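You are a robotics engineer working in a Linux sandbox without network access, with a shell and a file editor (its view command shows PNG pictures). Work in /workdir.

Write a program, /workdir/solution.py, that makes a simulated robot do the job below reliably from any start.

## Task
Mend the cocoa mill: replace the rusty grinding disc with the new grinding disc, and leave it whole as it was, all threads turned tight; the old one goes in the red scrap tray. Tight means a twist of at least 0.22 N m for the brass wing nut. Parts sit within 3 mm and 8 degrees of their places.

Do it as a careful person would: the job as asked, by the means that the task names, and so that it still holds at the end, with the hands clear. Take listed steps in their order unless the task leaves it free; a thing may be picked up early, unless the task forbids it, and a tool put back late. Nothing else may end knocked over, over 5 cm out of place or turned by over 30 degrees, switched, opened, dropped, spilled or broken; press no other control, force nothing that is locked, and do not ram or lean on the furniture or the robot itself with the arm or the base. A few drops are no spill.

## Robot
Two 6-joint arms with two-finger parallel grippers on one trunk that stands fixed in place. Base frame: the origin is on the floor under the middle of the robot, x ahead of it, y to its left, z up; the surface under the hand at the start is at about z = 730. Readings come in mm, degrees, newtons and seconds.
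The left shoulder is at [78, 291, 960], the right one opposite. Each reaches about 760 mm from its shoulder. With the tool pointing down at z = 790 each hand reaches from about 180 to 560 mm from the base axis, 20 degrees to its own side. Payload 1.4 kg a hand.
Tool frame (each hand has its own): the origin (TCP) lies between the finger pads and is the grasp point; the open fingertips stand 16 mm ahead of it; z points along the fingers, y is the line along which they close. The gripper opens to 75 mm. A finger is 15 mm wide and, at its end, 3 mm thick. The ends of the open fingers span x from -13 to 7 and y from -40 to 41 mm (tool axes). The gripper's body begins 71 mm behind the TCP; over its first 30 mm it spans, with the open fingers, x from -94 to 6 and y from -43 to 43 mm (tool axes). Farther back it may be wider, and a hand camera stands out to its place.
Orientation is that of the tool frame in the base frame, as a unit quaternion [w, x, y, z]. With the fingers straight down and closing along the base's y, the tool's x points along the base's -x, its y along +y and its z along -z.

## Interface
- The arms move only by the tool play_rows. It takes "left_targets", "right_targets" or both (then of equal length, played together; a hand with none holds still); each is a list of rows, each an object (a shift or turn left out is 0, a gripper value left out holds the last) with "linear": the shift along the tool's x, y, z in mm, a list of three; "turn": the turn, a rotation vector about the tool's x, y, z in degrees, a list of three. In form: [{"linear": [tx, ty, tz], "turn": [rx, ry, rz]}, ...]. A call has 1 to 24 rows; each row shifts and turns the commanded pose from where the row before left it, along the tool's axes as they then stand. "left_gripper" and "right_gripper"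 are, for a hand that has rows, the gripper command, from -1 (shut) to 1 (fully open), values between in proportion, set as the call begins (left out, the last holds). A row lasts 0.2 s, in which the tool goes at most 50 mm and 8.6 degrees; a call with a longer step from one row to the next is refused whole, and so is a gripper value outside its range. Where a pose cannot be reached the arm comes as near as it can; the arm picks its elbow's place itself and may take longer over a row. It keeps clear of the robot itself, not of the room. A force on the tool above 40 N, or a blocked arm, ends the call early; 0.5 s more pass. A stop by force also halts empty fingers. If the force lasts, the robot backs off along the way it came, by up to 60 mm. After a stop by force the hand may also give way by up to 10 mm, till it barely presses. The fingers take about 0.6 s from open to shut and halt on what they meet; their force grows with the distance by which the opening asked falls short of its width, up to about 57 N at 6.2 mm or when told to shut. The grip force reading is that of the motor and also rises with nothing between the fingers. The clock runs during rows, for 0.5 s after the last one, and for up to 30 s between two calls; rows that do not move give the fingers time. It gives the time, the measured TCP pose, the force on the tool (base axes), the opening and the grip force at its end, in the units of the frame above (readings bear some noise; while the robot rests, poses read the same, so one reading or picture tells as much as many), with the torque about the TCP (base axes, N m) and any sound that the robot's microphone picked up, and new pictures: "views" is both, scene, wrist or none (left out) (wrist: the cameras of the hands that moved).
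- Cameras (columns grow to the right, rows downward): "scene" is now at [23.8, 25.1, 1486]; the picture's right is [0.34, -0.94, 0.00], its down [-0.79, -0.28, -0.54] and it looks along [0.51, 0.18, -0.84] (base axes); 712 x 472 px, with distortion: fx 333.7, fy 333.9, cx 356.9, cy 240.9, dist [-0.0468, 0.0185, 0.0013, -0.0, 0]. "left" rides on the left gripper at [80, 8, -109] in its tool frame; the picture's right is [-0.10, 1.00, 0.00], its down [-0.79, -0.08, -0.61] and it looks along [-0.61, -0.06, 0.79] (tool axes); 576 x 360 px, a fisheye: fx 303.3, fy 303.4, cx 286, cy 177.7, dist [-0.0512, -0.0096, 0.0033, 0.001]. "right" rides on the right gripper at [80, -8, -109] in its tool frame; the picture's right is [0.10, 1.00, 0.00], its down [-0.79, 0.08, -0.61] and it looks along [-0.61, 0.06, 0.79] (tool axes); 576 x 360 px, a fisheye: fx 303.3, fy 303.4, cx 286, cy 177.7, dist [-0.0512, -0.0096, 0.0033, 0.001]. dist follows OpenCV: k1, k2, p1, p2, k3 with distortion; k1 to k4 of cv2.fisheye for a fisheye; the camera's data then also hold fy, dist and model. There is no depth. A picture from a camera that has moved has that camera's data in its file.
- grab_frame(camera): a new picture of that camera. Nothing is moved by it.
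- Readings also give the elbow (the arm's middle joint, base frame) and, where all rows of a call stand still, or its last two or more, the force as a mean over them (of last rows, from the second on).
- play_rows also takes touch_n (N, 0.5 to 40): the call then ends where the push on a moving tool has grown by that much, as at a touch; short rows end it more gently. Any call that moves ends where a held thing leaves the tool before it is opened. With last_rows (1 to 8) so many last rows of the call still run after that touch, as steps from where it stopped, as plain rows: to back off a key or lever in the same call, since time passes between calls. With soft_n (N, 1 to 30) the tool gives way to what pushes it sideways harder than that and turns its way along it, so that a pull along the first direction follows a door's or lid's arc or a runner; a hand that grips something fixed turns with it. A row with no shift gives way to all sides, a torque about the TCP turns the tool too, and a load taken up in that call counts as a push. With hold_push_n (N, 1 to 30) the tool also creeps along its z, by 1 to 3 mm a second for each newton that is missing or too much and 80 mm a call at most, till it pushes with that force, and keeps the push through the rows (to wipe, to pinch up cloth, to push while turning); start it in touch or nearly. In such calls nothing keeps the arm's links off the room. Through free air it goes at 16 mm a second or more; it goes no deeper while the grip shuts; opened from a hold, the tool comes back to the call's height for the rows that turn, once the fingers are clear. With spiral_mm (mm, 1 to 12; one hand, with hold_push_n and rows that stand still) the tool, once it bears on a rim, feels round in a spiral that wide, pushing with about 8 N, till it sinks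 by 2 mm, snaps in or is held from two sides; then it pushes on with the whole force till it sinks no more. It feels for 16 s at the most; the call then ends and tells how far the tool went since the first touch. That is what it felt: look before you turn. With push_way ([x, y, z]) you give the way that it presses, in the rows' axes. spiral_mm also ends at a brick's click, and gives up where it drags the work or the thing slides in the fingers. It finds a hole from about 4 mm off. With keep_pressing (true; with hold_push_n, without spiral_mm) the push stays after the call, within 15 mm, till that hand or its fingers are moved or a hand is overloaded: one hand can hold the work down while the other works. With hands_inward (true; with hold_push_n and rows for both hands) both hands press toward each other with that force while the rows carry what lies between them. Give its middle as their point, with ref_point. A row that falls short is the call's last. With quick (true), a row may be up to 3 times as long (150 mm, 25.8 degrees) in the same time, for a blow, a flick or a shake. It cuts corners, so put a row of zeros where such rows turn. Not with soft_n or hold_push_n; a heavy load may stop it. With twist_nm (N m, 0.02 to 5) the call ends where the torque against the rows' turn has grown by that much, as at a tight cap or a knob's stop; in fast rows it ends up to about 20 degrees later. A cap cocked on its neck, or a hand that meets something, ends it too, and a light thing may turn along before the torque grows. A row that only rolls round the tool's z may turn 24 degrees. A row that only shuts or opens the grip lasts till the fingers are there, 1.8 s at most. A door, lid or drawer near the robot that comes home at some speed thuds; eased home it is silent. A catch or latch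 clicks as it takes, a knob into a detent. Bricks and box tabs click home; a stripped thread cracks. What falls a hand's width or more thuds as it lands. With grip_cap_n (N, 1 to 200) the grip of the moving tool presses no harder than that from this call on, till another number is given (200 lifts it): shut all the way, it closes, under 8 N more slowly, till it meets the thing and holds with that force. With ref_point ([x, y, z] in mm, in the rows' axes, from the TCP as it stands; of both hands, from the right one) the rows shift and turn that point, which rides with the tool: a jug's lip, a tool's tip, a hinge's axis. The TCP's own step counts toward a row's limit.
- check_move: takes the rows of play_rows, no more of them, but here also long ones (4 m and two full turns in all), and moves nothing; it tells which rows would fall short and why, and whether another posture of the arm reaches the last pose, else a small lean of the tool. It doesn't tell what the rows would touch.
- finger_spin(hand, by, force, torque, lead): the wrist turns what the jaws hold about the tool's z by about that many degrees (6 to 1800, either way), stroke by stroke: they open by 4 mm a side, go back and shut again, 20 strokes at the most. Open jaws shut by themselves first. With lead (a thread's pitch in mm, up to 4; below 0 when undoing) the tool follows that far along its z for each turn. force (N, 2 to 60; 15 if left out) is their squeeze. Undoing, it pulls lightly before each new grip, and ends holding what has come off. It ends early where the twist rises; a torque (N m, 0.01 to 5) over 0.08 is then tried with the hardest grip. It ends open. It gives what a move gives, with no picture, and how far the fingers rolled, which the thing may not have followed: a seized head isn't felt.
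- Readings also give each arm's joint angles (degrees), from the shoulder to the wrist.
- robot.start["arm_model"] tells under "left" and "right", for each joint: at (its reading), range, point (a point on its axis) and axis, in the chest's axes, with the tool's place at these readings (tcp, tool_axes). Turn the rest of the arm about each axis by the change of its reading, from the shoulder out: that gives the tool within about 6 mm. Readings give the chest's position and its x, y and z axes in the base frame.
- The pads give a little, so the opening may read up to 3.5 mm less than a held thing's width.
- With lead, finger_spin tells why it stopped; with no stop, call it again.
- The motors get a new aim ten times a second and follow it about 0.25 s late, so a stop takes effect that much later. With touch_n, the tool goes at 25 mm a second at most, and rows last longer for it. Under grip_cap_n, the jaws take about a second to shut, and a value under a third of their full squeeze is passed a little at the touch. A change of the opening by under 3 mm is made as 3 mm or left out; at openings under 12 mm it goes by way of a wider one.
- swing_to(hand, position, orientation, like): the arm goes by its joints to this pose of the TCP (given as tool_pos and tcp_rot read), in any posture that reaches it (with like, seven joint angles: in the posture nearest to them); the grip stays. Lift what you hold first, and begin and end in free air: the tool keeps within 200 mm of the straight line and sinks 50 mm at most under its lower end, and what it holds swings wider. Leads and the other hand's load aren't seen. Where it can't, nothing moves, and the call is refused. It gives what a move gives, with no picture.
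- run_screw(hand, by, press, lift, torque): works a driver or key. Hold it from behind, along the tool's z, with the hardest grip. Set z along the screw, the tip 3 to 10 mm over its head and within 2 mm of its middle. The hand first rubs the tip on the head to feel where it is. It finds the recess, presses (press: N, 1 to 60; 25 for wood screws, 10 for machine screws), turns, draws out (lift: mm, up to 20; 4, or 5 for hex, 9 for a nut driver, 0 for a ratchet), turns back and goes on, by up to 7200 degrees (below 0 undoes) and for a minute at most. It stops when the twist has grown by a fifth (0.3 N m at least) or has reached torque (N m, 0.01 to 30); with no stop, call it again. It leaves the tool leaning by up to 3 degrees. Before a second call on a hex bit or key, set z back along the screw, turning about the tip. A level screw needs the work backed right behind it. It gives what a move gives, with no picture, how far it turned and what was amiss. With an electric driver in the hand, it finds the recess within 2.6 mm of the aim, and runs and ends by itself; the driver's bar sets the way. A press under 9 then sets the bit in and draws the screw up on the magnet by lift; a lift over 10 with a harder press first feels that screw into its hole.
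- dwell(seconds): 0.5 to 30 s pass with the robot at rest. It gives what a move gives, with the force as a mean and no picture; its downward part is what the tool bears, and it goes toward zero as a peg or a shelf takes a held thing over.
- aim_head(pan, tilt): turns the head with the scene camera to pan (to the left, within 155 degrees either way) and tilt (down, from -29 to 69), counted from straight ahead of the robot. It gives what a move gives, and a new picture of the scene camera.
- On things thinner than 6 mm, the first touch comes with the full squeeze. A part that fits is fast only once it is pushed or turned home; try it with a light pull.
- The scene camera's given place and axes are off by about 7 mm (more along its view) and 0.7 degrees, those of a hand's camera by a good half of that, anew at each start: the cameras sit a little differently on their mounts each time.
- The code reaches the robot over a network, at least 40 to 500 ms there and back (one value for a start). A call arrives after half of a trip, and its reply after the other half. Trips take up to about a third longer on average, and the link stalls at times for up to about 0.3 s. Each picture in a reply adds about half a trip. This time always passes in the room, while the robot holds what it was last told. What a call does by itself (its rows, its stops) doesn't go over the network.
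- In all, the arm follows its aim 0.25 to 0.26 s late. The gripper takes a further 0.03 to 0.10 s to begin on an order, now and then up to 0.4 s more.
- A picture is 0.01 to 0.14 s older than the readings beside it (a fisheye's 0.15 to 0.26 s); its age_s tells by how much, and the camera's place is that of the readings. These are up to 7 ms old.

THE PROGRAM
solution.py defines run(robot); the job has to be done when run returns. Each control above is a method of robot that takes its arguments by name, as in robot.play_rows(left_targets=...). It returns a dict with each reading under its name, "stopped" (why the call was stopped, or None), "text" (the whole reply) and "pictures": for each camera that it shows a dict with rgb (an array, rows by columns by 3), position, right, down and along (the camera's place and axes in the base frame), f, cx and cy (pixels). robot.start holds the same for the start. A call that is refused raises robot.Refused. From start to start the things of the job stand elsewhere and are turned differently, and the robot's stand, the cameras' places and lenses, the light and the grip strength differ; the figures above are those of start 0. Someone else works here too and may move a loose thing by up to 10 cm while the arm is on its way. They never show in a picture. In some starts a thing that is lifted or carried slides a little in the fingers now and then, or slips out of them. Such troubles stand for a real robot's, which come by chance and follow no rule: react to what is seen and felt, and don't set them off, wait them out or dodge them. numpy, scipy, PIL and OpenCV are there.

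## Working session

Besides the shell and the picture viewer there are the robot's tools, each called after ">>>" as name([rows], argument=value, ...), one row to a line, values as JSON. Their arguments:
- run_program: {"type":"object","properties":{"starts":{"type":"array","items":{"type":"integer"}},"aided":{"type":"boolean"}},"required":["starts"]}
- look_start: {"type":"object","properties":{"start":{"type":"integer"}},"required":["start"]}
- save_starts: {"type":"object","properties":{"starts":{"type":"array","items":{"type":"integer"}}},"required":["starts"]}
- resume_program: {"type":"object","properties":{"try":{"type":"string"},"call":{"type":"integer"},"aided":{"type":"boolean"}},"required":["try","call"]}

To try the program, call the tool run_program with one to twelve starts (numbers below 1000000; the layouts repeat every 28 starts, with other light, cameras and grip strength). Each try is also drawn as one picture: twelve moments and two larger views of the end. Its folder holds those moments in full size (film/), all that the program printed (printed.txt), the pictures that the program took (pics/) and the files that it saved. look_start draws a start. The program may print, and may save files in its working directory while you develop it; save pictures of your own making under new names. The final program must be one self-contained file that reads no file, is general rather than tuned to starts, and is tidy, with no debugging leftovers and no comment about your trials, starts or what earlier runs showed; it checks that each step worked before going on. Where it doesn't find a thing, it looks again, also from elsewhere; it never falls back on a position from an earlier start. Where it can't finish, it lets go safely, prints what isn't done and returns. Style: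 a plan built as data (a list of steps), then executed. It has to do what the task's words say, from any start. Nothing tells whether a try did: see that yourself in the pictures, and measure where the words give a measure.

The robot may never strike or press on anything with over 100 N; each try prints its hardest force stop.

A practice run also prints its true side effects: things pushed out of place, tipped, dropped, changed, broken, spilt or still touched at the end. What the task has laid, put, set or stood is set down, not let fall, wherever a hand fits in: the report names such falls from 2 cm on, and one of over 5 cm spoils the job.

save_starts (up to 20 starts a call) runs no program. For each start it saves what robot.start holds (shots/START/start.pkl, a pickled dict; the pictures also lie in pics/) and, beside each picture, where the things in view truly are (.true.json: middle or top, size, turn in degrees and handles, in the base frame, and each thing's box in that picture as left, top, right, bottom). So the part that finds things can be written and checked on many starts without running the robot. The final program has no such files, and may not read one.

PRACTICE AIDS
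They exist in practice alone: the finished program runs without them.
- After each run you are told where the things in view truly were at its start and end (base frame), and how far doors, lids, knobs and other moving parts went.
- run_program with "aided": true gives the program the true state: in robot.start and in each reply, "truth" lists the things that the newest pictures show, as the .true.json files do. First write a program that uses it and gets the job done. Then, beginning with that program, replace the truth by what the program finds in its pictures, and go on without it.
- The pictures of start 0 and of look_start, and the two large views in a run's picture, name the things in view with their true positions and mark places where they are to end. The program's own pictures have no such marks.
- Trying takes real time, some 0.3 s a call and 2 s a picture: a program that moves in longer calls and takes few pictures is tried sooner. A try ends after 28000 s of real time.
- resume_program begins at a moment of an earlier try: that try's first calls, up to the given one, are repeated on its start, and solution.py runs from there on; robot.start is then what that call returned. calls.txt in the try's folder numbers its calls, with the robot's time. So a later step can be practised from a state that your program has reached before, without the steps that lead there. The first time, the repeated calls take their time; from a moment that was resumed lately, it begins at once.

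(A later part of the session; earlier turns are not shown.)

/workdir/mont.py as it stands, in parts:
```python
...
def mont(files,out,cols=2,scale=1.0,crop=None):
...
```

```bash
cd /workdir && cat src/c_shape.py src/d_fit.py src/e_models.py
```

```text
# How each material looks against steel: lightness where it is sure, log(red / green), log(green / blue).
TINT = {"table": (0, -0.35, 0.1), "steel": (0, 0.0, 0.0), "wood": (0, 0.35, 0.55), "brass": (0, 0.22, 1.1),
        "rust": (0, 0.7, 0.45), "red": (0, 1.3, 0.0), "finger": (-1.5, 0.0, 0.0)}


class Solid:
    """A convex piece of a thing, with points along its edges."""

    def __init__(self, corners, material, bores=(), traced=True):
        corners = np.asarray(corners, float)
        hull = ConvexHull(corners)
        self.tint = np.array(TINT[material])
        self.planes = np.unique(hull.equations.round(5), axis=0)
        self.middle = (corners.min(0) + corners.max(0)) / 2
        self.radius = np.linalg.norm(corners - self.middle, axis=1).max()
        rows = []
        for i, face in enumerate(hull.simplices if traced else []):
            for k, j in enumerate(hull.neighbors[i]):
                a, b = hull.equations[i, :3], hull.equations[j, :3]
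                if j > i and a @ b < 0.9999:
                    p, q = corners[np.delete(face, k)]
                    rows += self._along(p, q, a, b, a @ b < 0.75)
        for ring in bores:
            for p, q in zip(ring, np.roll(ring, 1, 0)):
                rows += self._along(p, q, UP, UP, True)
        self.edges = np.array(rows).reshape(-1, 13)

    @staticmethod
    def _along(p, q, a, b, sharp):
        n = int(np.ceil(np.linalg.norm(q - p) / 2.5))
        return [np.r_[p + (q - p) * (i + 0.5) / n, (q - p) / n, a, b, sharp] for i in range(n)]

    def entry(self, eye, rays):
        """How far each ray goes before it enters the piece; infinity if it misses."""
        depth = np.full(len(rays), np.inf)
        to = self.middle - eye
        along = rays @ to
        near = np.flatnonzero(to @ to - along * np.abs(along) < self.radius ** 2)
        rate = rays[near] @ self.planes[:, :3].T
        t = -(self.planes[:, :3] @ eye + self.planes[:, 3]) / np.where(np.abs(rate) < 1e-9, 1e-9, rate)
        enter = np.where(rate < 0, t, -np.inf).max(1)
        hit = (enter < np.where(rate >= 0, t, np.inf).min(1)) & (enter > 0)
        depth[near[hit]] = enter[hit]
        return depth


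def ring(radius, z, x=0.0, y=0.0, sides=36):
    a = np.arange(sides) * 2 * np.pi / sides
    return np.c_[x + radius * np.cos(a), y + radius * np.sin(a), np.full(sides, z)]


def lathe(profile, material, y=0.0, sides=36, **more):
    return Solid(np.vstack([ring(r, z, 0, y, sides) for r, z in profile]), material, **more)


def box(xs, ys, zs, material, **more):
    return Solid([(x, y, z) for x in xs for y in ys for z in zs], material, **more)


def cast(scene, rays):
    """Depth, tint and number of the first body on each ray from the camera; a scene lists (solids, pose)."""
    depth = np.full(len(rays), np.inf)
    tint = np.tile(TINT["table"], (len(rays), 1))
    body = np.full(len(rays), -1)
    for number, (solids, T) in enumerate(scene):
        eye, turned = inv(T)[:3, 3], rays @ T[:3, :3]
        for solid in solids:
            d = solid.entry(eye, turned)
            first = d < depth
            depth[first], tint[first], body[first] = d[first], solid.tint, number
    return depth, tint, body


class Outline:
    """The edges of a body that a camera would see."""

    def __init__(self, lens, solids, T, others=()):
        edges = np.vstack([s.edges for s in solids])
        sight = inv(T)[:3, 3] - edges[:, :3]
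        front_a, front_b = (sight * edges[:, 6:9]).sum(1) > 0, (sight * edges[:, 9:12]).sum(1) > 0
        edges = edges[(front_a != front_b) | (front_a & front_b & (edges[:, 12] > 0))]
        P = apply(T, edges[:, :3])
        pixels = lens.project(P)
        step = lens.project(P + edges[:, 3:6] @ T[:3, :3].T * 0.1) - pixels
        normals = unit(step[:, ::-1] * [1, -1])
        scene = [(solids, T), *others]
        seen = lens.shows(pixels, 3) & (cast(scene, unit(P))[0] > np.linalg.norm(P, axis=1) - 0.6)
        seen = np.flatnonzero(seen)
        before, behind = (cast(scene, lens.ray(pixels[seen] + s * normals[seen]))[1] for s in (-1.5, 1.5))
        dark = np.array([before[:, 0], behind[:, 0]]) < 0
        clear = dark.sum(0) == (solids[0].tint[0] < 0)
        seen, self.contrast = seen[clear], (behind - before)[clear]
        self.points, self.pixels, self.normals = edges[seen, :3], pixels[seen], normals[seen]
        self.weights = np.minimum(np.linalg.norm(step[seen], axis=1) * 10 / 4, 1)

    def __len__(self):
        return len(self.points)


class Photo:
    """A picture, made ready for finding edges."""

    def __init__(self, picture, lens):
        self.lens = lens
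        self.rgb = cv2.GaussianBlur(picture["rgb"].astype(np.float32), (0, 0), 0.7)
        log = np.log(self.rgb + 10)
        light = np.log(self.rgb.mean(2) + 10)
        self.tint = np.dstack([log[..., 0] - log[..., 1], log[..., 1] - log[..., 2]])
        self.features = np.dstack([light, cv2.GaussianBlur(self.tint, (0, 0), 0.6)])
        self._slopes = {}

    def slopes(self, blur):
        if blur not in self._slopes:
            smooth = cv2.GaussianBlur(self.features, (0, 0), blur) * (1 + blur / 2) if blur else self.features
            self._slopes[blur] = [cv2.Sobel(smooth, -1, *d) / 8 for d in ((1, 0), (0, 1))]
        return self._slopes[blur]

    @staticmethod
    def sample(image, pixels):
        return cv2.remap(image, pixels.astype(np.float32), None, cv2.INTER_LINEAR)

    def evidence(self, outline, pixels, blur=0):
        """From 0 to 1, how much each of the pixels (edge points by trials) looks like its edge."""
        gx, gy = (self.sample(g, pixels) for g in self.slopes(blur))
        nx, ny = (outline.normals[:, k, None, None].astype(np.float32) for k in (0, 1))
        across, along = gx * nx + gy * ny, gy * nx - gx * ny
        way = unit(outline.contrast).astype(np.float32)[:, None]
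        light = np.abs(across[..., 0])
        tinted = 1.2 * (across * way).sum(-1) + 0.35 * light
        plain = 0.8 * light + 0.5 * np.hypot(across[..., 1], across[..., 2])
        e = np.where(np.linalg.norm(outline.contrast, axis=1)[:, None] > 0.2, tinted, plain)
        e = np.maximum(e - 0.5 * np.sqrt((along * along).sum(-1)), 0)
        return e / (e + 0.04)

    def score(self, outline):
        if len(outline) < 8:
            return 0.0
        return float(np.average(self.evidence(outline, outline.pixels[:, None])[:, 0], weights=outline.weights))

    def match(self, outline, reach):
        """For each edge point the offset to the best edge nearby, and the trust in it."""
        offsets = np.arange(-2 * reach - 2, 2 * reach + 2.1, 0.5)
        pixels = outline.pixels[:, None] + offsets[:, None] * outline.normals[:, None]
        e = self.evidence(outline, pixels)
        line = self.sample(self.rgb, pixels) ** 0.75
        steep = np.zeros_like(e)
        steep[:, 2:-2] = np.linalg.norm(line[:, 4:] - line[:, :-4], axis=-1)
        peak = (steep >= np.roll(steep, 1, 1)) & (steep > np.roll(steep, -1, 1))
        peak[:, :3] = peak[:, -3:] = False
        best = np.argmax(peak * e * np.exp(-0.5 * (offsets / reach) ** 2), 1).clip(1, len(offsets) - 2)
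        i = np.arange(len(best))
        a, b, c = (steep[i, best + k] for k in (-1, 0, 1))
        fine = 0.25 * (a - c) / np.minimum(a - 2 * b + c, -1e-6)
        return offsets[best] + fine.clip(-0.5, 0.5), (peak * e)[i, best] ** 2 * outline.weights


def doubt(T, shift, turn):
    """The ways in which a pose may be off: columns of (shift, turn about the camera), one sigma each.

    shift (mm) and turn (degrees) are given along and about the axes of the frame T."""
    shifts = T[:3, :3] * shift
    turns = T[:3, :3] * np.radians(turn)
    return np.block([[shifts, np.cross(T[:3, 3], turns.T).T], [np.zeros((3, 3)), turns]])


def nudged(T, twist):
    """The pose after a screw motion."""
    v, w = twist[:3], twist[3:]
    wv = np.cross(w, v)
    return pose(v + wv / 2 + np.cross(w, wv) / 6, np.degrees(w)) @ T


def pixel_rates(lens, P, ways):
    """How the pixels of the points move with each of the ways: points by 2 by ways."""
    motion = ways[:3].T[None] + np.cross(ways[3:].T[None], P[:, None])
    return ((lens.project(P[:, None] + 0.01 * motion) - lens.project(P)[:, None]) * 100).transpose(0, 2, 1)


class Fit:
    """The pose of a body in the camera's frame, drawn onto the edges of a photo."""

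    def __init__(self, photo, solids, guess, ways, others=(), z=None, reaches=(4, 3, 2, 1.5, 1.2, 1.2)):
        z = np.zeros(ways.shape[1]) if z is None else z.copy()
        self.score, self.length, self.pose, self.z = 0.0, 0.0, guess, z
        for reach in reaches:
            T = nudged(guess, ways @ z)
            outline = Outline(photo.lens, solids, T, others)
            if len(outline) < 12:
                return
            offset, trust = photo.match(outline, reach)
            J = np.einsum("ni,nik->nk", outline.normals, pixel_rates(photo.lens, apply(T, outline.points), ways))
            step = np.zeros(len(z))
            for _ in range(5):
                w = 2 * trust / (1 + ((offset - J @ step) / (0.7 * reach)) ** 2) ** 2 / max(1, reach / 2)
                H = (J.T * w) @ J + np.eye(len(z))
                step = np.linalg.solve(H, (J.T * w) @ offset - z)
            z += step
        self.pose = nudged(guess, ways @ z)
        self.outline = Outline(photo.lens, solids, self.pose, others)
        self.score, self.length = photo.score(self.outline), self.outline.weights.sum()
        self.covariance = ways @ np.linalg.inv(H) @ ways.T

    @property
    def merit(self):
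        return self.score - 0.002 * self.z @ self.z


def search(photo, solids, guess, ways, others=(), tries=4):
    """The best fit within three sigmas of the guess."""
    outline = Outline(photo.lens, solids, guess, others)
    if len(outline) < 12:
        return Fit(photo, solids, guess, ways, others)
    J = pixel_rates(photo.lens, apply(guess, outline.points), ways)
    across = np.einsum("ni,nik->nk", outline.normals, J)
    power, modes = np.linalg.eigh((across.T * outline.weights) @ across / outline.weights.sum())
    spread, modes = np.sqrt(np.maximum(power[::-1], 0)), modes[:, ::-1]
    pitch = 1.5
    while np.prod(2 * np.floor(3 * spread / pitch) + 1) > 6000:
        pitch *= 1.1
    axes = [np.arange(-np.floor(3 * s / pitch), np.floor(3 * s / pitch) + 1) * pitch / max(s, 1e-6) for s in spread]
    grid = np.stack(np.meshgrid(*axes), -1).reshape(-1, len(axes))
    grid = grid[(grid ** 2).sum(1) <= 11] @ modes.T
    blur = float(np.clip(round(pitch * 0.8), 1, 4))
    merit = np.concatenate([
        outline.weights @ photo.evidence(outline, outline.pixels[:, None] + (J @ part.T).transpose(0, 2, 1), blur)
        for part in np.array_split(grid, 1 + len(grid) // 500)])
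    merit = merit / outline.weights.sum() - 0.002 * (grid ** 2).sum(1)
    fits = []
    while len(fits) < tries and merit.max() > -1:
        z = grid[merit.argmax()]
        fits.append(Fit(photo, solids, guess, ways, others, z))
        merit[np.linalg.norm((grid - z) @ modes * spread, axis=1) < 2.1 * pitch] = -2
    return max(fits, key=lambda fit: fit.merit)


# The parts, each in its own frame (mm, z up); the mill's frame lies on the table under its spindle.
STUD_Y, BAR_FOOT, BAR_TOP, DISC_FOOT = 64.0, 77.0, 89.0, 46.0
NUT_HUB_TOP, KNOB_TOP, DISC_HUB_TOP = 11.0, 35.0, 24.0


def wing(side):
    a = np.arange(16) * np.pi / 8
    edge = [(7, 3), (7, NUT_HUB_TOP), *zip(15.2 + 6.1 * np.cos(a), 17 + 6.1 * np.sin(a))]
    return Solid([(x, side * y, z) for x in (-2.1, 2.1) for y, z in edge], "brass")


def disc_of(material):
    return [lathe([(45, 0), (45, 5.5)], material, sides=72), lathe([(15, 5.5), (15, DISC_HUB_TOP)], material)]


NUT = [lathe([(9, 0), (9, NUT_HUB_TOP)], "brass", bores=[ring(4.2, NUT_HUB_TOP, sides=16)]), wing(1), wing(-1)]
BRIDGE = [box((-11, 11), (-75, 75), (0, 12), "steel"),
          lathe([(11.4, 24.3), (11.4, KNOB_TOP)], "steel"),
          lathe([(7, 12), (7, 24.3)], "steel", sides=12, traced=False)]
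MILL = [box((-60, 60), (-75, 75), (0, 14), "wood"),
        lathe([(45, 29), (45, 45)], "steel", sides=72),
        box((55, 92), (-17, 17), (20, 58), "steel", traced=False)]
for _side in (1, -1):
    MILL += [box((-12, 12), (_side * 75, _side * 98), (0, 1.6), "steel"),
             lathe([(9.5, 14), (9.5, BAR_FOOT)], "steel", y=_side * STUD_Y)]


def fingers(width):
    """The gripper in the tool's frame."""
    sections = [(14.6, 5.7, -6.3, 0.1, 2.8), (-9.5, 4.9, -24.5, 0.0, 7.5),
                (-41.0, 6.1, -62.1, 4.4, 19.1), (-57.0, 6.1, -90.0, 4.4, 25.0)]
    solids = []
    for side in (1, -1):
        cuts = [[(x, side * (width / 2 + y), z)
                 for x, y in ((front, inner), (back, inner), (front, outer), (back, min(outer, 8)))]
                for z, front, back, inner, outer in sections]
        solids += [Solid(cuts[k] + cuts[k + 1], "finger", traced=k < 2) for k in range(3)]
    return solids + [box((-94, 7), (-60, 60), (-120, -57), "finger", traced=False)]


def placed(solids, T):
    """Copies of the solids, moved by T."""
    out = [copy.copy(solid) for solid in solids]
    for s in out:
        normals = s.planes[:, :3] @ T[:3, :3].T
        s.planes = np.c_[normals, s.planes[:, 3] - normals @ T[:3, 3]]
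        s.middle = apply(T, s.middle)
        turned = s.edges[:, 3:12].reshape(-1, 3) @ T[:3, :3].T
        s.edges = np.c_[apply(T, s.edges[:, :3]), turned.reshape(-1, 9), s.edges[:, 12]]
    return out
```

```bash
cd /workdir && cat src/f_arm.py src/z_dev.py xdev.py x3.py x4.py 2>/dev/null; ls src; cat build.sh lg.py mdl.py ba.py mont.py
```

```text
DOWN = np.diag([-1.0, 1.0, -1.0])
PINCH = np.array([-3.0, 0.0, 6.0])   # the point between the pads, near their ends, where things are held
FULL_OPENING = 75.0


def hand_at(point, yaw, lean=10.0):
    """The tool's pose with the pinch at a point, the camera looking toward yaw and the fingers leaning that way."""
    R = rot((0, 0, yaw)) @ rot((0, -lean, 0)) @ DOWN
    return pose(np.asarray(point) - R @ PINCH, R)


def raised(T, height):
    return pose(UP * height) @ T


def turned(T, centre, angle):
    """The pose after a turn about the upright through centre."""
    return pose(centre, (0, 0, angle)) @ pose(-np.asarray(centre)) @ T


def heading(T):
    """The yaw of a tool's pose, as in hand_at, or of a part's pose."""
    return np.degrees(np.arctan2(-T[0, 1], T[1, 1]))


class Trouble(Exception):
    """A step went wrong."""


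class Arm:
    """One arm. Poses are true ones: the motors' offsets and friction are made up for here."""

    def __init__(self, robot, side):
        self.robot, self.side = robot, side
        self.chain = Chain(robot.start, side)
        self.offsets = np.zeros(6)
        self.friction = np.array([0.35, 1.1, 1.1, 0.7, 0.55, 0.7])
        self.lead = np.zeros(6)
        self.take(robot.start)
        self.aim = self.chain.forward(self.motors)[0]
        self.goal = self.pose

    def take(self, reply):
        """Note the readings of a reply."""
        self.reply = reply
        w, x, y, z = reply[self.side + "_tcp_rot"]
        self.read = pose(reply[self.side + "_tool_pos"], Rotation.from_quat([x, y, z, w]).as_matrix())
        self.motors = self.chain.solve(self.read, np.array(reply[self.side + "_joint angles"])[Chain.USED])[0]
        self.width = reply[self.side + "_width"]
        self.force = np.array(reply[self.side + "_contact_force"])
        self.torque = np.array(reply[self.side + "_wrist_torque"])

    @property
    def pose(self):
        return self.chain.forward(self.motors + self.offsets)[0]

    @property
    def pinch(self):
        return apply(self.pose, PINCH)

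    def seen_at(self, T):
        """Take T for the tool's true pose."""
        self.offsets = self.chain.solve(T, self.motors + self.offsets)[0] - self.motors

    def bearing(self, point):
        return np.degrees(np.arctan2(*(point[:2] - self.chain.base[:2])[::-1]))

    def room(self, T):
        """How many degrees the joints would stay within their limits at this pose."""
        turn = self.chain.axes[0, 2]
        bearing = self.bearing(T[:3, 3])
        seed = [turn * bearing, 35, 80, 60, 90, -turn * wrap(heading(T) - bearing)]
        q, margin = self.chain.solve(T, seed)
        return min(margin, (q[2] - 20) / 2, self.chain.limits[:, 1].min() + 90)

    def play(self, aims, opening=None, **options):
        """Send the motors' aims as rows."""
        side = self.side
        for first in range(0, len(aims), 24):
            rows = []
            for aim in aims[first:first + 24]:
                step = inv(self.aim) @ aim
                rows.append({"linear": step[:3, 3].tolist(), "turn": rotvec(step[:3, :3]).tolist()})
                self.aim = aim
            grip = {} if opening is None else {side + "_gripper": 2 * opening / FULL_OPENING - 1}
            self.take(self.robot.play_rows(**{side + "_targets": rows}, **grip, **options))
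            if self.reply["stopped"]:
                self.aim, self.goal, self.lead = self.read, self.pose, np.zeros(6)
                break
        return self.reply["stopped"]

    def move(self, *poses, pace=25.0, turn_pace=7.0, rest=1, **options):
        """Carry the pinch along straight lines through the poses."""
        q = self.chain.solve(self.goal, self.motors + self.offsets)[0]
        aims, last, lead, before = [], self.goal, self.lead, self.aim
        for T in poses:
            a, b, spin = apply(last, PINCH), apply(T, PINCH), rotvec(T[:3, :3] @ last[:3, :3].T)
            n = int(max(np.linalg.norm(b - a) / pace, np.linalg.norm(spin) / turn_pace)) + 1
            for t in np.arange(1, n + 1) / n:
                R = rot(spin * t) @ last[:3, :3]
                ahead, margin = self.chain.solve(pose(a + (b - a) * t - R @ PINCH, R), q)
                if margin < -8:
                    raise Trouble("a pose is out of reach")
                lead = np.clip(lead + (ahead - q) / 0.2, -1, 1)
                q = ahead
                aims.append(self.chain.forward(q - self.offsets + lead * self.friction)[0])
            last = T
        self.goal, self.lead = last, lead
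        return self.play(self.within_row_limits(aims + aims[-1:] * rest, options.get("quick")), **options)

    def within_row_limits(self, aims, quick):
        out, last = [], self.aim
        for aim in aims:
            shift, spin = aim[:3, 3] - last[:3, 3], rotvec(aim[:3, :3] @ last[:3, :3].T)
            n = int(max(np.linalg.norm(shift) / 48, np.linalg.norm(spin) / 8.4) / (3 if quick else 1)) + 1
            out += [pose(last[:3, 3] + shift * t, rot(spin * t) @ last[:3, :3]) for t in np.arange(1, n + 1) / n]
            last = aim
        return out

    def trim(self, T, **options):
        """In free air, move each joint by what it lacks for the pose."""
        lack = self.chain.solve(T, self.motors + self.offsets)[0] - self.offsets - self.motors
        lag = self.chain.solve(self.aim, self.motors)[0] - self.motors
        way = np.sign(lack) * (np.abs(lack) > [0.06, 0.1, 0.1, 0.15, 0.15, 0.3])
        push = np.where(way * lag > 0.5 * self.friction, lag, way * 0.85 * self.friction)
        lag = np.where(way == 0, lag, push + lack)
        self.goal, self.lead = T, np.where(way == 0, self.lead, way)
        aim = self.chain.forward(self.motors + lag)[0]
        return self.play(self.within_row_limits([aim, aim], False), **options)

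    def grip(self, opening, rows=4, **options):
        return self.play([self.aim] * rows, opening, **options)


import pickle as _pk, traceback as _tb, time as _tm
np.set_printoptions(precision=1, suppress=True, linewidth=170)
class _Log:
    def __init__(s, robot):
        s._r = robot; s.start = robot.start; s.Refused = robot.Refused
        s._f = open('log.pkl', 'wb'); s.n = 0; s._put('start', {}, robot.start)
    def _put(s, name, kw, r):
        r = dict(r)
        if r.get('pictures'):
            r['pictures'] = {c: {**p, 'rgb': cv2.imencode('.png', p['rgb'])[1]} for c, p in r['pictures'].items()}
        _pk.dump((s.n, name, kw, r), s._f); s._f.flush()
    def note(s, tag, **kw):
        _pk.dump((s.n, 'note', tag, kw), s._f); s._f.flush()
    def __getattr__(s, name):
        def call(**kw):
            r = getattr(s._r, name)(**kw); s.n += 1; s._put(name, kw, r); return r
        return call
_run = run
def run(robot):
    _run(_Log(robot))
a_geo.py
b_cam.py
c_shape.py
d_fit.py
e_models.py
f_arm.py
x1.py
x2.py
x3.py
x4.py
xdev.py
z_dev.py
cat src/[a-w]_*.py $1 src/z_dev.py > solution.py
import pickle,glob,cv2,numpy as np
np.set_printoptions(precision=1,suppress=True,linewidth=170)
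def load(run=None):
    d=sorted(glob.glob(f'runs/{int(run):03d}_*'))[0] if run is not None else sorted(glob.glob('runs/*'))[-1]
    f=open(d+'/log.pkl','rb');out=[]
    while True:
        try: e=pickle.load(f)
        except Exception: break
        if e[1]!='note':
            for p in (e[3].get('pictures') or {}).values(): p['rgb']=cv2.imdecode(p['rgb'],1)
        out.append(e)
    return out
for f in 'a_geo b_cam c_shape d_fit e_models'.split(): exec(open(f'src/{f}.py').read())
from lg import *
from mont import mont
import time,pickle
def quat(q): return Rotation.from_quat([q[1],q[2],q[3],q[0]]).as_matrix()
NOM={'left':pose((80,8,-109.5),(-28.45,-31.39,91.77)),'right':pose((80,-7.5,-109.1),(-30.6,-27.72,81.1))}
WHOLE=MILL+placed(BRIDGE,pose((0,0,77)))+placed(NUT,pose((0,64,89)))+placed(NUT,pose((0,-64,89)))+placed(disc_of('rust'),pose((0,0,46)))
def draw(pic,outs,s=2,box=None,gam=.8):
    im=np.clip((pic['rgb'][...,::-1]/255.)**gam*255,0,255).astype(np.uint8)
    box=box or (0,0,im.shape[1],im.shape[0])
    im=cv2.resize(im[box[1]:box[3],box[0]:box[2]],None,fx=s,fy=s,interpolation=cv2.INTER_CUBIC)
    for o,c in zip(outs,[(255,255,0),(255,0,255),(0,255,255),(0,255,0),(0,0,255)]*3):
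        for u in (o.pixels if hasattr(o,'pixels') else o):
            x,y=np.round((u-box[:2]+.5)*s-.5).astype(int)
            if 0<=x<im.shape[1]-1 and 0<=y<im.shape[0]-1: im[y:y+2,x:x+2]=c
    return im
from mdl import *
from scipy.spatial import cKDTree
def pts(S): return np.vstack([s.edges[:,:6] for s in S])
def deriv(build,par,keys,*a):
    S=build(par,*a);P=pts(S);out=np.zeros((len(P),3,len(keys)))
    for k,key in enumerate(keys):
        S2=build({**par,key:par[key]+0.02},*a);d=[]
        for s,s2 in zip(S,S2):
            if not len(s.edges): continue
            t=unit(s.edges[:,3:6]);t2=unit(s2.edges[:,3:6])
            f=lambda e,t:np.c_[e[:,:3],8*(t[:,:,None]*t[:,None]).reshape(-1,9)]
            j=cKDTree(f(s2.edges,t2)).query(f(s.edges,t))[1]
            v=s2.edges[j,:3]-s.edges[:,:3];v-=t2[j]*((v*t2[j]).sum(1))[:,None]
            v[np.linalg.norm(v,axis=1)>0.1]=0
            d.append(v/0.02)
        out[:,:,k]=np.vstack(d)
    return S,cKDTree(P[:,:3]),out
def adjust(build,par,sig,views,iters=(3,2,2,1.5,1.2,1.2)):
    """views: dicts with ph, T, ways, others, args, group"""
    keys=list(sig);p0=dict(par);par=dict(par);K=len(keys)
    groups=sorted({v['group'] for v in views},key=str);Z={v['group']:v.get('z',np.zeros(6)).copy() for v in views[::-1]}
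    for reach in iters:
        cache={};blocks=[]
        for v in views:
            a=v.get('args',())
            if a not in cache: cache[a]=deriv(build,par,keys,*a)
            S,tree,dP=cache[a];ph=v['ph'];T=v['now']=nudged(v['T'],v['ways']@Z[v['group']])
            o=v['o']=Outline(ph.lens,S,T,v.get('others',()));off,tr=ph.match(o,reach);P=apply(T,o.points)
            J=np.einsum('ni,nik->nk',o.normals,pixel_rates(ph.lens,P,np.c_[v['ways'],np.eye(6)[:,:3]]))
            Jp=np.einsum('ni,ij,njk->nk',J[:,6:],T[:3,:3],dP[tree.query(o.points)[1]])
            w=2*tr/(1+(off/(.8*reach))**2)**2
            blocks.append((groups.index(v['group']),np.c_[Jp,J[:,:6]],off,w));v['score']=ph.score(o)
        N=K+6*len(groups);H=np.eye(N);b=np.zeros(N)
        H[:K,:K]=np.diag([1/sig[k]**2 for k in keys]);b[:K]=[(p0[k]-par[k])/sig[k]**2 for k in keys];b[K:]=-np.concatenate([Z[g] for g in groups])
        for g,J,off,w in blocks:
            i=np.r_[:K,K+6*g:K+6*g+6];H[np.ix_(i,i)]+=(J.T*w)@J;b[i]+=(J.T*w)@off
        x=np.linalg.solve(H,b)
        for k,d in zip(keys,x): par[k]+=d
        for i,g in enumerate(groups): Z[g]+=x[K+6*i:K+6*i+6]
        print(reach,'score %.3f rms %.2f'%(np.mean([v['score'] for v in views]),np.sqrt(sum((w*o*o).sum() for _,_,o,w in blocks)/sum(w.sum() for *_,w in blocks))))
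    print({k:round(float(par[k]),1) for k in keys})
    return par,Z
import sys,cv2,numpy as np
def mont(files,out,cols=2,scale=1.0,crop=None):
    ims=[]
    for f in files:
        im=cv2.imread(f) if isinstance(f,str) else f
        if crop: im=im[crop[1]:crop[3],crop[0]:crop[2]]
        im=cv2.resize(im,None,fx=scale,fy=scale,interpolation=cv2.INTER_CUBIC if scale>1 else cv2.INTER_AREA)
        if isinstance(f,str): cv2.putText(im,f.split('/')[-1][:-4],(3,14),0,0.5,(0,255,255),1)
        ims.append(im)
    H=max(i.shape[0] for i in ims);W=max(i.shape[1] for i in ims)
    ims=[np.pad(i,((0,H-i.shape[0]),(0,W-i.shape[1]),(0,0))) for i in ims]
    while len(ims)%cols: ims.append(ims[0]*0)
    cv2.imwrite(out,np.vstack([np.hstack(ims[i:i+cols]) for i in range(0,len(ims),cols)]))
if __name__=='__main__':
    import argparse
    a=argparse.ArgumentParser();a.add_argument('f',nargs='+');a.add_argument('-o',default='tmp/a.png');a.add_argument('-c',type=int,default=2);a.add_argument('-s',type=float,default=1);a.add_argument('-k',type=int,nargs=4)
    a=a.parse_args();mont(a.f,a.o,a.c,a.s,a.k)
```

```bash
cd /workdir && cat src/xdev.py src/x3.py src/x4.py; cat tab.py; python3 tab.py | head -40; ls runs/007_start2 runs/007_start2/pics; cat runs/007_start2/calls.txt | tail -55 | cut -c1-150
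```

```text
from_truth=lambda robot,name:np.array([t for t in robot.start['truth'] if t['name']==name][0]['centre'])
class Dev:
    def __init__(s,robot):
        s.robot=robot;M=from_truth(robot,'mill bridge');s.mill=pose((M[0],M[1],730))
        s.arms=[Arm(robot,'left'),Arm(robot,'right')]
        s.parts={'bridge':(BRIDGE,pose((0,0,77))),'nut1':(NUT,pose((0,64,89))),'nut-1':(NUT,pose((0,-64,89))),'disc':(disc_of('rust'),pose((0,0,46)))}
        for a in s.arms:
            p=robot.start['pictures'][a.side];a.lens=Lens(p)
            a.X=search(Photo(p,a.lens),fingers(75),inv(camera_pose(p))@a.read,doubt(np.eye(4),(2.5,2.5,4.5),.25)).pose
    def look(s,a,skip=(),wide=1):
        p=s.robot.grab_frame(camera=a.side)['pictures'][a.side];a.ph=ph=Photo(p,a.lens)
        S=MILL+sum([placed(*v) for k,v in s.parts.items() if k not in skip],[])
        a.hand=(fingers(a.width),a.X)
        others=[a.hand]+[(s.parts[k][0],a.X@inv(a.pose)@s.mill@s.parts[k][1]) for k in skip]
        f=search(ph,S,a.X@inv(a.pose)@s.mill,doubt(a.X@pose((-20,0,-60)),4*wide,1.5*wide),others)
        T=s.mill@inv(f.pose)@a.X;a.C=f.pose;a.S=S
        d=apply(T,PINCH)-a.pinch
        if f.score>.45: a.seen_at(T)
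        s.robot.note('look',side=a.side,C=f.pose,X=a.X,score=f.score,width=a.width)
        if f.score<.55 or np.abs(d).max()>5: print(s.robot.n,'look %.2f'%f.score,'jump',d,'off',a.offsets)
    def err(s,a,T): return np.r_[a.pinch-apply(T,PINCH),rotvec(a.pose[:3,:3]@T[:3,:3].T)]
    def settle(s,a,T,n=4,**kw):
        for i in range(n):
            s.look(a,**kw);e=s.err(a,T)
            if np.abs(e[:3]).max()<1: break
            a.trim(T)
    def nut(s,a,k):
        G=a.C@s.parts[k][1]
        f=search(a.ph,NUT,G,doubt(G,(.3,.3,1.5),(.5,.5,12)),[a.hand,(a.S,a.C)])
        N=inv(a.C)@f.pose;print(s.robot.n,'   nut %.2f'%f.score,N[:3,3],rotvec(N[:3,:3]),'yaw %.0f'%heading(N));return N

def run(robot):
    d=Dev(robot);L,R=d.arms
    home=lambda a:a.move(hand_at((300,300 if a is L else -300,930),0))
    home(L);home(R)
    def shot(a,T,tag):
        a.move(T,rest=2);d.look(a);print(robot.n,tag)
    def setdown(a,p,yaw,lean=10):
        T=hand_at(p,yaw,lean);a.move(pose((*(T[:2,3]-a.goal[:2,3]),0))@a.goal,raised(T,20));d.look(a)
        a.move(raised(T,-4),pace=4,rest=2);print('down',d.err(a,T),a.force);d.look(a);a.grip(65);a.move(raised(T,40));d.look(a);print(robot.n,'parked');a.move(raised(T,130))
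    for a,k,s in ((L,'nut1',1),(R,'nut-1',-1)):
        c=apply(d.mill,(0,64*s,106));b=a.bearing(c)
        T=hand_at(c+UP*35,0);a.move(raised(T,40),T);d.look(a,wide=1.5);a.move(T);yaw=0
        for i in range(24):
            d.look(a,skip=[k]);N=d.nut(a,k)
            d.parts[k]=(NUT,pose((0,64*s,N[2,3]),(0,0,heading(N))));c[2]=730+N[2,3]+17
            yaw=b-70+wrap(heading(N)-b+70,180) if i else 0
            T=hand_at(c,yaw);a.move(T,pace=10);a.trim(T)
            if i==0:d.settle(a,T,3,skip=[k])
            a.grip(0);end=b+100
            a.move(*[hand_at(c+UP*.5,y) for y in np.linspace(heading(a.goal),end,4)[1:]])
            d.parts[k]=(NUT,pose(d.parts[k][1][:3,3],(0,0,end)))
            top=a.goal;z=a.pinch[2]
            if N[2,3]>93:
                a.move(raised(top,7),rest=2);print('pull %.1f'%(a.pinch[2]-z),a.force,a.width)
                if a.pinch[2]-z>3.5: print('OFF');break
                a.move(top)
            a.grip(65)
            a.move(*[hand_at(c+UP*3,y) for y in np.linspace(end,end-180,4)[1:]],quick=True,turn_pace=15,rest=2)
        del d.parts[k]
        a.move(raised(top,25));shot(a,hand_at(c+UP*25,0),'held nut')
        setdown(a,apply(d.mill,(-95,100*s,17)),0)
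        shot(a,hand_at(c+(0,0,40),-50*s),'stud');shot(a,hand_at(c+(20,0,40),0,25),'stud')
        home(a)
    a=R;c=apply(d.mill,(0,0,105));T=hand_at(c,0);a.move(raised(T,60),raised(T,25));d.look(a);a.move(T,pace=8);d.settle(a,T)
    a.grip(0);print('knob',a.width,a.force);d.look(a);del d.parts['bridge']
    for z in (10,20,30,45):
        a.move(raised(T,z),pace=5);print(z,d.err(a,a.goal),a.force,a.width);d.look(a)
    a.move(hand_at((330,-120,900),0))
    for yaw in (0,90):
        a.move(hand_at((330,-90,900),yaw));L.move(hand_at((330,70,850),-90,50),rest=2);robot.grab_frame(camera='left');print(robot.n,'bridge from the side');home(L)
    a.move(hand_at((300,-90,870),0))
    setdown(a,apply(d.mill,(-125,0,39)),0)
    for yaw,lean in ((0,10),(60,10),(-30,25)): shot(a,hand_at(apply(d.mill,(10,0,130)),yaw,lean),'no bridge')
    home(a)
    a=L;c=apply(d.mill,(0,0,62));T=hand_at(c,0);a.move(raised(T,100),raised(T,55));d.look(a);a.grip(50);a.move(T,pace=8);d.settle(a,T)
    a.grip(0);print('hub',a.width,a.force);d.look(a);del d.parts['disc']
    for z in (10,20,30,60):
        a.move(raised(T,z),pace=5);print(z,d.err(a,a.goal),a.force,a.width);d.look(a)
    a.move(raised(T,80),hand_at((330,120,900),0));a.move(hand_at((330,80,920),-90,45))
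    R.move(hand_at((330,-90,830),90,50),rest=2);robot.grab_frame(camera='right');print(robot.n,'disc from below');home(R)
    a.move(hand_at((350,120,880),0))
    setdown(a,apply(d.mill,(0,175,20)),0);home(a)
    for yaw,lean in ((0,10),(60,10),(-30,25),(90,30)): shot(R,hand_at(apply(d.mill,(10,0,125)),yaw,lean),'empty')
    home(R)

def old_log(path):
    import pickle
    f=open(path+'/log.pkl','rb');out=[]
    while True:
        try: e=pickle.load(f)
        except Exception: return out
        if e[1]!='note':
            for p in (e[3].get('pictures') or {}).values(): p['rgb']=cv2.imdecode(p['rgb'],1)
        out.append(e)
def run(robot):
    print([k for k in robot.start])
    log=old_log('/workdir/runs/006_start2');now=robot.start;robot.start=log[0][3]
    d=Dev(robot);L,R=d.arms
    for n,name,kw,r in log:
        for a in d.arms:
            if name=='play_rows':
                for row in kw.get(a.side+'_targets',[]): a.aim=a.aim@pose(row['linear'],row['turn'])
                a.take(r);a.goal=a.pose
    d.parts={'disc':d.parts['disc']}
    home=lambda a:a.move(hand_at((300,300 if a is L else -300,930),0))
    def shot(a,T,tag):
        a.move(T,rest=2);d.look(a,wide=1.5);print(robot.n,tag)
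    a=R;c=apply(d.mill,(0,0,62));T=hand_at(c,0);a.move(raised(T,100),raised(T,55));d.look(a,wide=1.5);a.grip(50);a.move(T,pace=8);d.settle(a,T)
    a.grip(0);print('hub',a.width,a.force);d.look(a);del d.parts['disc']
    for z in (10,20,30,60):
        a.move(raised(T,z),pace=5);print(z,d.err(a,a.goal),a.force,a.width);d.look(a)
    a.move(raised(T,80));a.move(hand_at((330,-120,920),90,40))
    L.move(hand_at((330,70,830),-90,50),rest=2);robot.grab_frame(camera='left');print(robot.n,'disc from below');home(L)
    a.move(hand_at((350,-120,880),0))
    T=hand_at(apply(d.mill,(0,175,20)),45,15);a.move(raised(T,120),raised(T,30));d.look(a);a.move(raised(T,3),pace=4);print(d.err(a,T),a.force);a.grip(50);a.move(raised(T,120));robot.grab_frame(camera='right');print(robot.n,'tray')
    for yaw,lean in ((0,10),(60,10),(-30,25),(0,-15)): shot(R,hand_at(apply(d.mill,(0,0,125 if lean>0 else 80)),yaw,lean),'empty')
    a.move(raised(a.goal,50));shot(R,hand_at((505,-177,800),0,20),'new');shot(R,hand_at((505,-177,800),40,35),'new')
    a.move(raised(a.goal,100));home(R)
    robot.aim_head(pan=0,tilt=58)
import json,pickle
for s in range(28):
    st=pickle.load(open(f'shots/{s}/start.pkl','rb'))
    T={}
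    for c in ['scene','left','right']:
        for t in json.load(open(f'shots/{s}/pics/000_{c}.true.json'))['things']:
            if 'size' in t and 'centre' in t: T[(t['name'],tuple(t['centre']))]=t
    print(s, st['left_tool_pos'], st['right_tool_pos'], st['head pan, tilt'], st['chest position'])
    for (n,c),t in sorted(T.items()):
        print('    ',n,c,t['size'],t['yaw'],t['foot_top_z'])
0 [295.2, 155.9, 996.1] [283.5, -427.8, 992.7] [19.8, 57.2] [-0.0, 0.0, 959.9]
     brass wing nut (440.0, -3.0, 830.0) [42.0, 18.0, 23.0] -90.0 [819.0, 842.0]
     brass wing nut (440.0, 125.0, 830.0) [42.0, 18.0, 23.0] -90.0 [819.0, 842.0]
     mill bridge (440.0, 61.0, 819.0) [150.0, 24.0, 46.0] -90.0 [796.0, 842.0]
     new grinding disc (585.0, -25.0, 742.0) [90.0, 90.0, 24.0] 112.0 [730.0, 754.0]
     pink gift box (370.0, -414.0, 731.0) [171.0, 107.0, 2.0] -90.0 [730.0, 732.0]
     red scrap tray (440.0, 236.0, 741.0) [125.0, 125.0, 22.0] -90.0 [730.0, 752.0]
     rusty grinding disc (440.0, 61.0, 788.0) [90.0, 90.0, 24.0] -90.0 [776.0, 800.0]
1 [264.0, 70.0, 996.4] [330.7, -213.9, 995.3] [-13.2, 60.3] [-0.1, -0.0, 960.0]
     amaranth bar (380.0, -279.0, 739.0) [58.0, 34.0, 17.0] -173.0 [730.0, 747.0]
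     brass wing nut (340.0, -103.0, 830.0) [42.0, 18.0, 23.0] -90.0 [819.0, 842.0]
     brass wing nut (340.0, 25.0, 830.0) [42.0, 18.0, 23.0] -90.0 [819.0, 842.0]
     mill bridge (340.0, -39.0, 819.0) [150.0, 24.0, 46.0] -90.0 [796.0, 842.0]
     new grinding disc (467.0, -174.0, 742.0) [90.0, 90.0, 24.0] 149.0 [730.0, 754.0]
     quince paste (240.0, -269.0, 739.0) [58.0, 34.0, 17.0] 174.0 [730.0, 747.0]
     red scrap tray (340.0, 136.0, 741.0) [125.0, 125.0, 22.0] -90.0 [730.0, 752.0]
     rusty grinding disc (340.0, -39.0, 788.0) [90.0, 90.0, 24.0] -90.0 [776.0, 800.0]
2 [263.8, 70.7, 996.5] [283.7, -176.0, 994.6] [1.4, 61.4] [0.0, 0.2, 960.1]
     amaranth bar (430.0, -329.0, 739.0) [58.0, 34.0, 17.0] -173.0 [730.0, 747.0]
     brass wing nut (390.0, -153.0, 830.0) [42.0, 18.0, 23.0] -90.0 [819.0, 842.0]
     brass wing nut (390.0, -25.0, 830.0) [42.0, 18.0, 23.0] -90.0 [819.0, 842.0]
     mill bridge (390.0, -89.0, 819.0) [150.0, 24.0, 46.0] -90.0 [796.0, 842.0]
     new grinding disc (505.0, -177.0, 742.0) [90.0, 90.0, 24.0] 163.0 [730.0, 754.0]
     quince paste (290.0, -319.0, 739.0) [58.0, 34.0, 17.0] 174.0 [730.0, 747.0]
     red scrap tray (390.0, 86.0, 741.0) [125.0, 125.0, 22.0] -90.0 [730.0, 752.0]
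     rusty grinding disc (390.0, -89.0, 788.0) [90.0, 90.0, 24.0] -90.0 [776.0, 800.0]
3 [287.5, 170.2, 995.2] [268.3, -453.7, 991.7] [14.8, 60.8] [0.1, 0.1, 960.1]
     brass wing nut (390.0, -53.0, 830.0) [42.0, 18.0, 23.0] -90.0 [819.0, 842.0]
     brass wing nut (390.0, 75.0, 830.0) [42.0, 18.0, 23.0] -90.0 [819.0, 842.0]
     mill bridge (390.0, 11.0, 819.0) [150.0, 24.0, 46.0] -90.0 [796.0, 842.0]
     new grinding disc (547.0, -132.0, 742.0) [90.0, 90.0, 24.0] 78.0 [730.0, 754.0]
     pink gift box (320.0, -464.0, 731.0) [171.0, 107.0, 2.0] -90.0 [730.0, 732.0]
     red scrap tray (390.0, 186.0, 741.0) [125.0, 125.0, 22.0] -90.0 [730.0, 752.0]
     rusty grinding disc (390.0, 11.0, 788.0) [90.0, 90.0, 24.0] -90.0 [776.0, 800.0]
4 [259.3, 86.0, 1023.7] [297.6, -150.8, 1023.5] [-7.2, 55.3] [0.0, -0.0, 960.0]
     amaranth bar (480.0, -229.0, 739.0) [58.0, 34.0, 17.0] -173.0 [730.0, 747.0]
     brass wing nut (440.0, -53.0, 830.0) [42.0, 18.0, 23.0] -90.0 [819.0, 842.0]
     brass wing nut (440.0, 75.0, 830.0) [42.0, 18.0, 23.0] -90.0 [819.0, 842.0]
     mill bridge (440.0, 11.0, 819.0) [150.0, 24.0, 46.0] -90.0 [796.0, 842.0]
     new grinding disc (589.0, -219.0, 742.0) [90.0, 90.0, 24.0] -78.0 [730.0, 754.0]
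runs/007_start2:
calls.txt
film
film.png
log.pkl
pics
printed.txt
solution.py

runs/007_start2/pics:
356_right.json
356_right.png
359_right.json
359_right.png
361_right.json
361_right.png
363_right.json
363_right.png
365_right.json
365_right.png
368_right.json
368_right.png
370_right.json
370_right.png
372_right.json
372_right.png
374_right.json
374_right.png
376_right.json
376_right.png
381_left.json
381_left.png
385_right.json
385_right.png
389_right.json
389_right.png
391_right.json
391_right.png
393_right.json
393_right.png
395_right.json
395_right.png
398_right.json
398_right.png
401_right.json
401_right.png
403_right.json
403_right.png
406_scene.json
406_scene.png
306 590.4 s play_rows
307 590.6 s grab_frame
308 594.9 s play_rows
309 595.0 s grab_frame
310 598.3 s play_rows
311 602.4 s play_rows
312 602.6 s grab_frame
313 604.9 s play_rows
314 607.2 s play_rows
315 607.4 s grab_frame
316 609.1 s play_rows
317 609.3 s grab_frame
318 611.0 s play_rows
319 611.1 s grab_frame
320 612.8 s play_rows
321 613.0 s grab_frame
322 614.7 s play_rows
323 616.4 s play_rows
324 616.5 s grab_frame
325 618.5 s play_rows
326 618.7 s grab_frame
327 620.6 s play_rows
328 620.8 s grab_frame
329 622.6 s play_rows
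330 622.8 s grab_frame
331 625.5 s play_rows
332 625.7 s grab_frame
333 627.1 s play_rows
334 630.8 s play_rows
335 634.8 s play_rows
336 635.0 s grab_frame
337 639.0 s play_rows
338 642.6 s play_rows
339 646.1 s play_rows
340 646.5 s grab_frame
341 649.0 s play_rows
342 650.7 s play_rows
343 652.8 s play_rows
344 652.9 s grab_frame
345 655.7 s play_rows
346 655.9 s grab_frame
347 659.2 s play_rows
348 659.4 s grab_frame
349 663.6 s play_rows
350 663.8 s grab_frame
351 666.8 s play_rows
352 667.0 s grab_frame
353 668.9 s play_rows
354 671.3 s play_rows
355 671.5 s grab_frame
356 674.2 s play_rows
357 674.4 s grab_frame
358 676.6 s play_rows
359 679.5 s play_rows
360 680.7 s aim_headTraceback (most recent call last):
  File "/workdir/tab.py", line 10, in <module>
    print('    ',n,c,t['size'],t['yaw'],t['foot_top_z'])
    ~~~~~^^^^^^^^^^^^^^^^^^^^^^^^^^^^^^^^^^^^^^^^^^^^^^^
BrokenPipeError: [Errno 32] Broken pipe
```

```bash
cd /workdir && python3 mont.py runs/007_start2/pics/{381_left,391_right,393_right,395_right,398_right,401_right}.png -o tmp/a.png -c 2 -s 1.4
```

```text
(no output)
```

View /workdir/tmp/a.png

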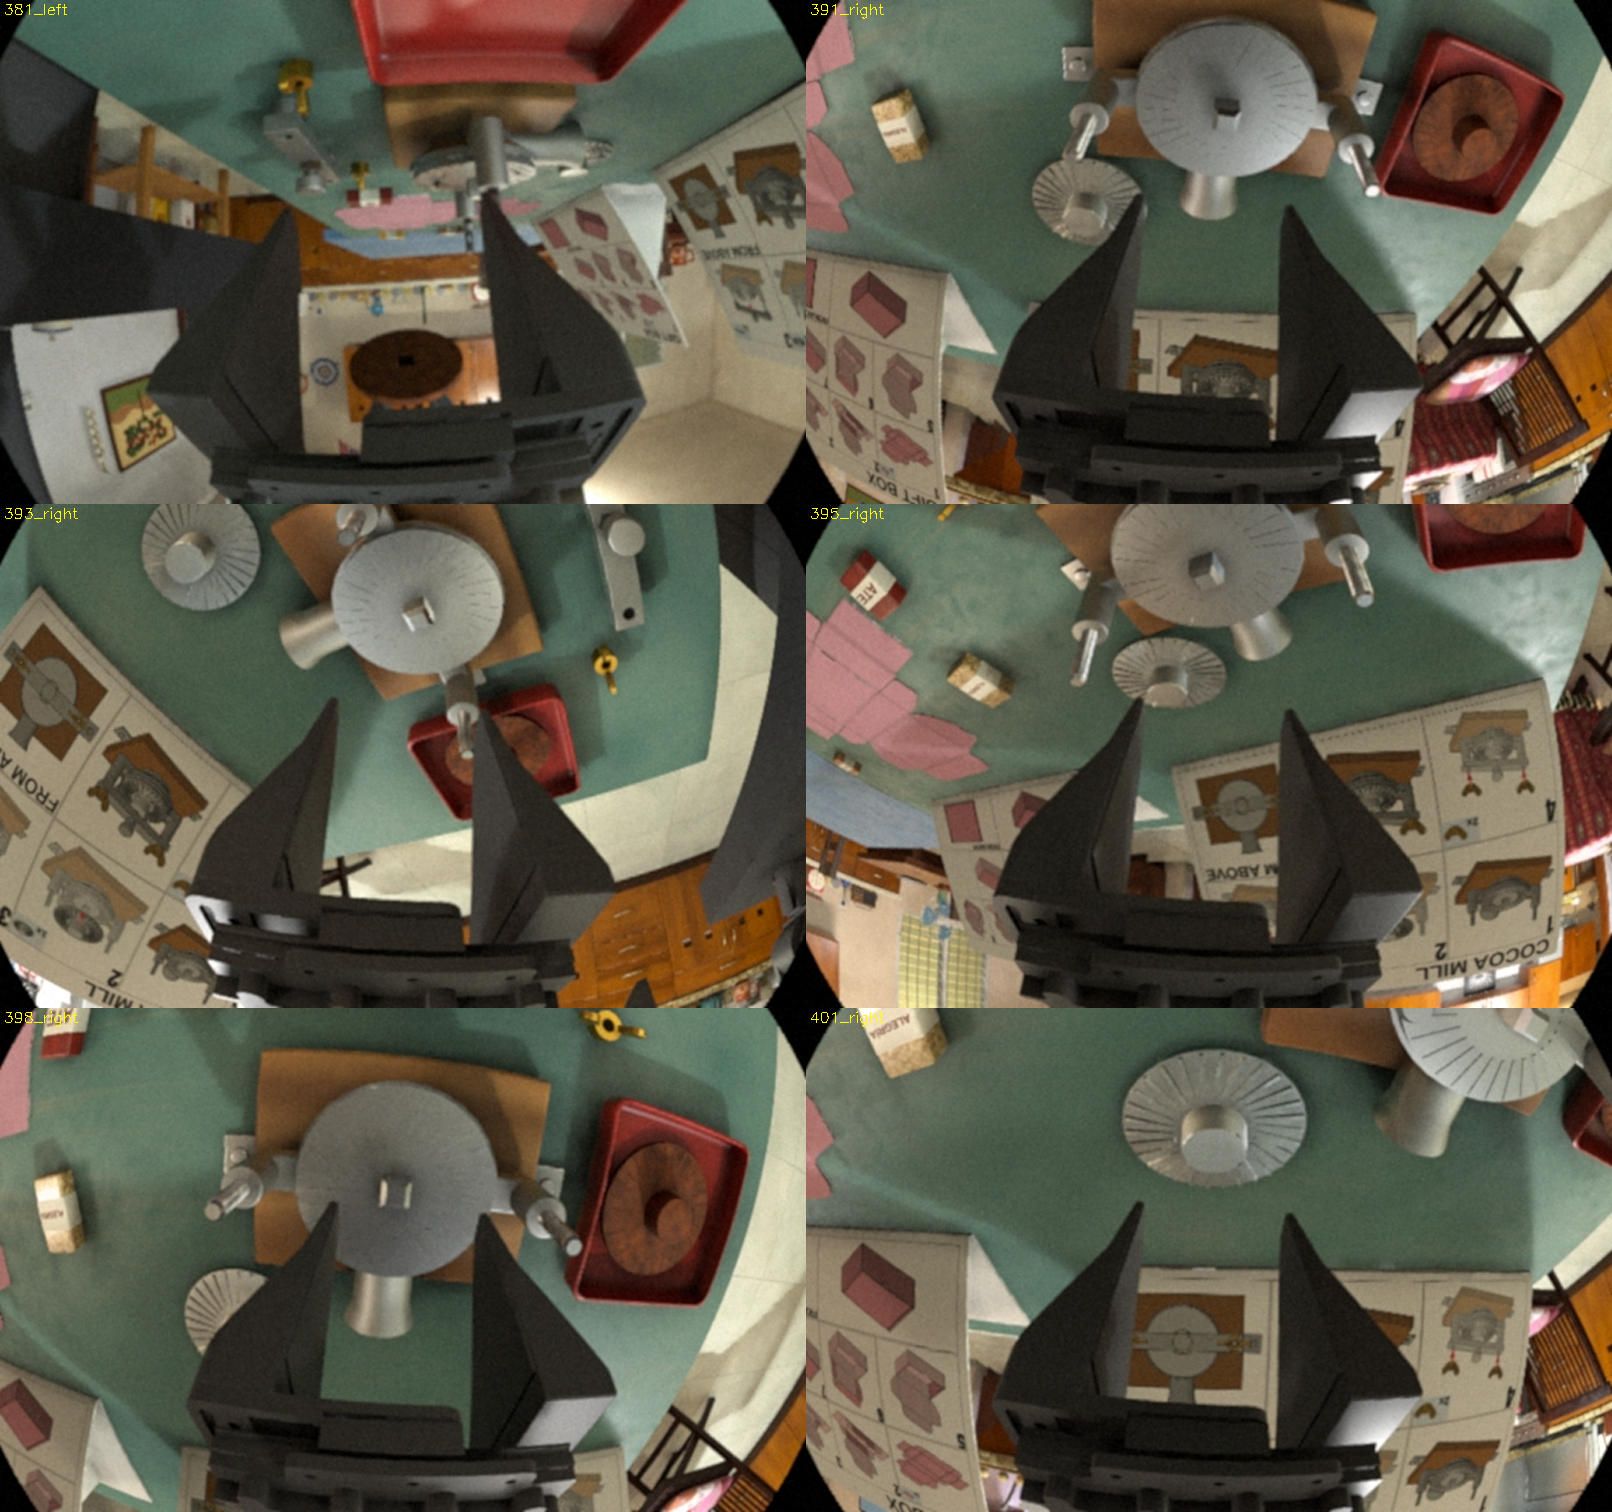

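```bash
cd /workdir && python3 - <<'E'
import cv2,numpy as np
from mont import mont
P='runs/007_start2/pics/'
def c(f,b,s,r=False):
    im=cv2.imread(P+f+'.png')[b[1]:b[3],b[0]:b[2]]
    im=cv2.resize(im,None,fx=s,fy=s,interpolation=cv2.INTER_CUBIC)
    return im[::-1,::-1].copy() if r else im
mont([c('391_right',(230,10,390,160),5),c('393_right',(225,0,385,150),5),c('401_right',(215,10,375,160),5),c('403_right',(215,0,375,150),5)],'tmp/a.png',2)
im=cv2.imread(P+'406_scene.png');cv2.imwrite('tmp/b.png',cv2.resize(im,None,fx=2.2,fy=2.2,interpolation=cv2.INTER_CUBIC))
E
```

```text
(no output)
```

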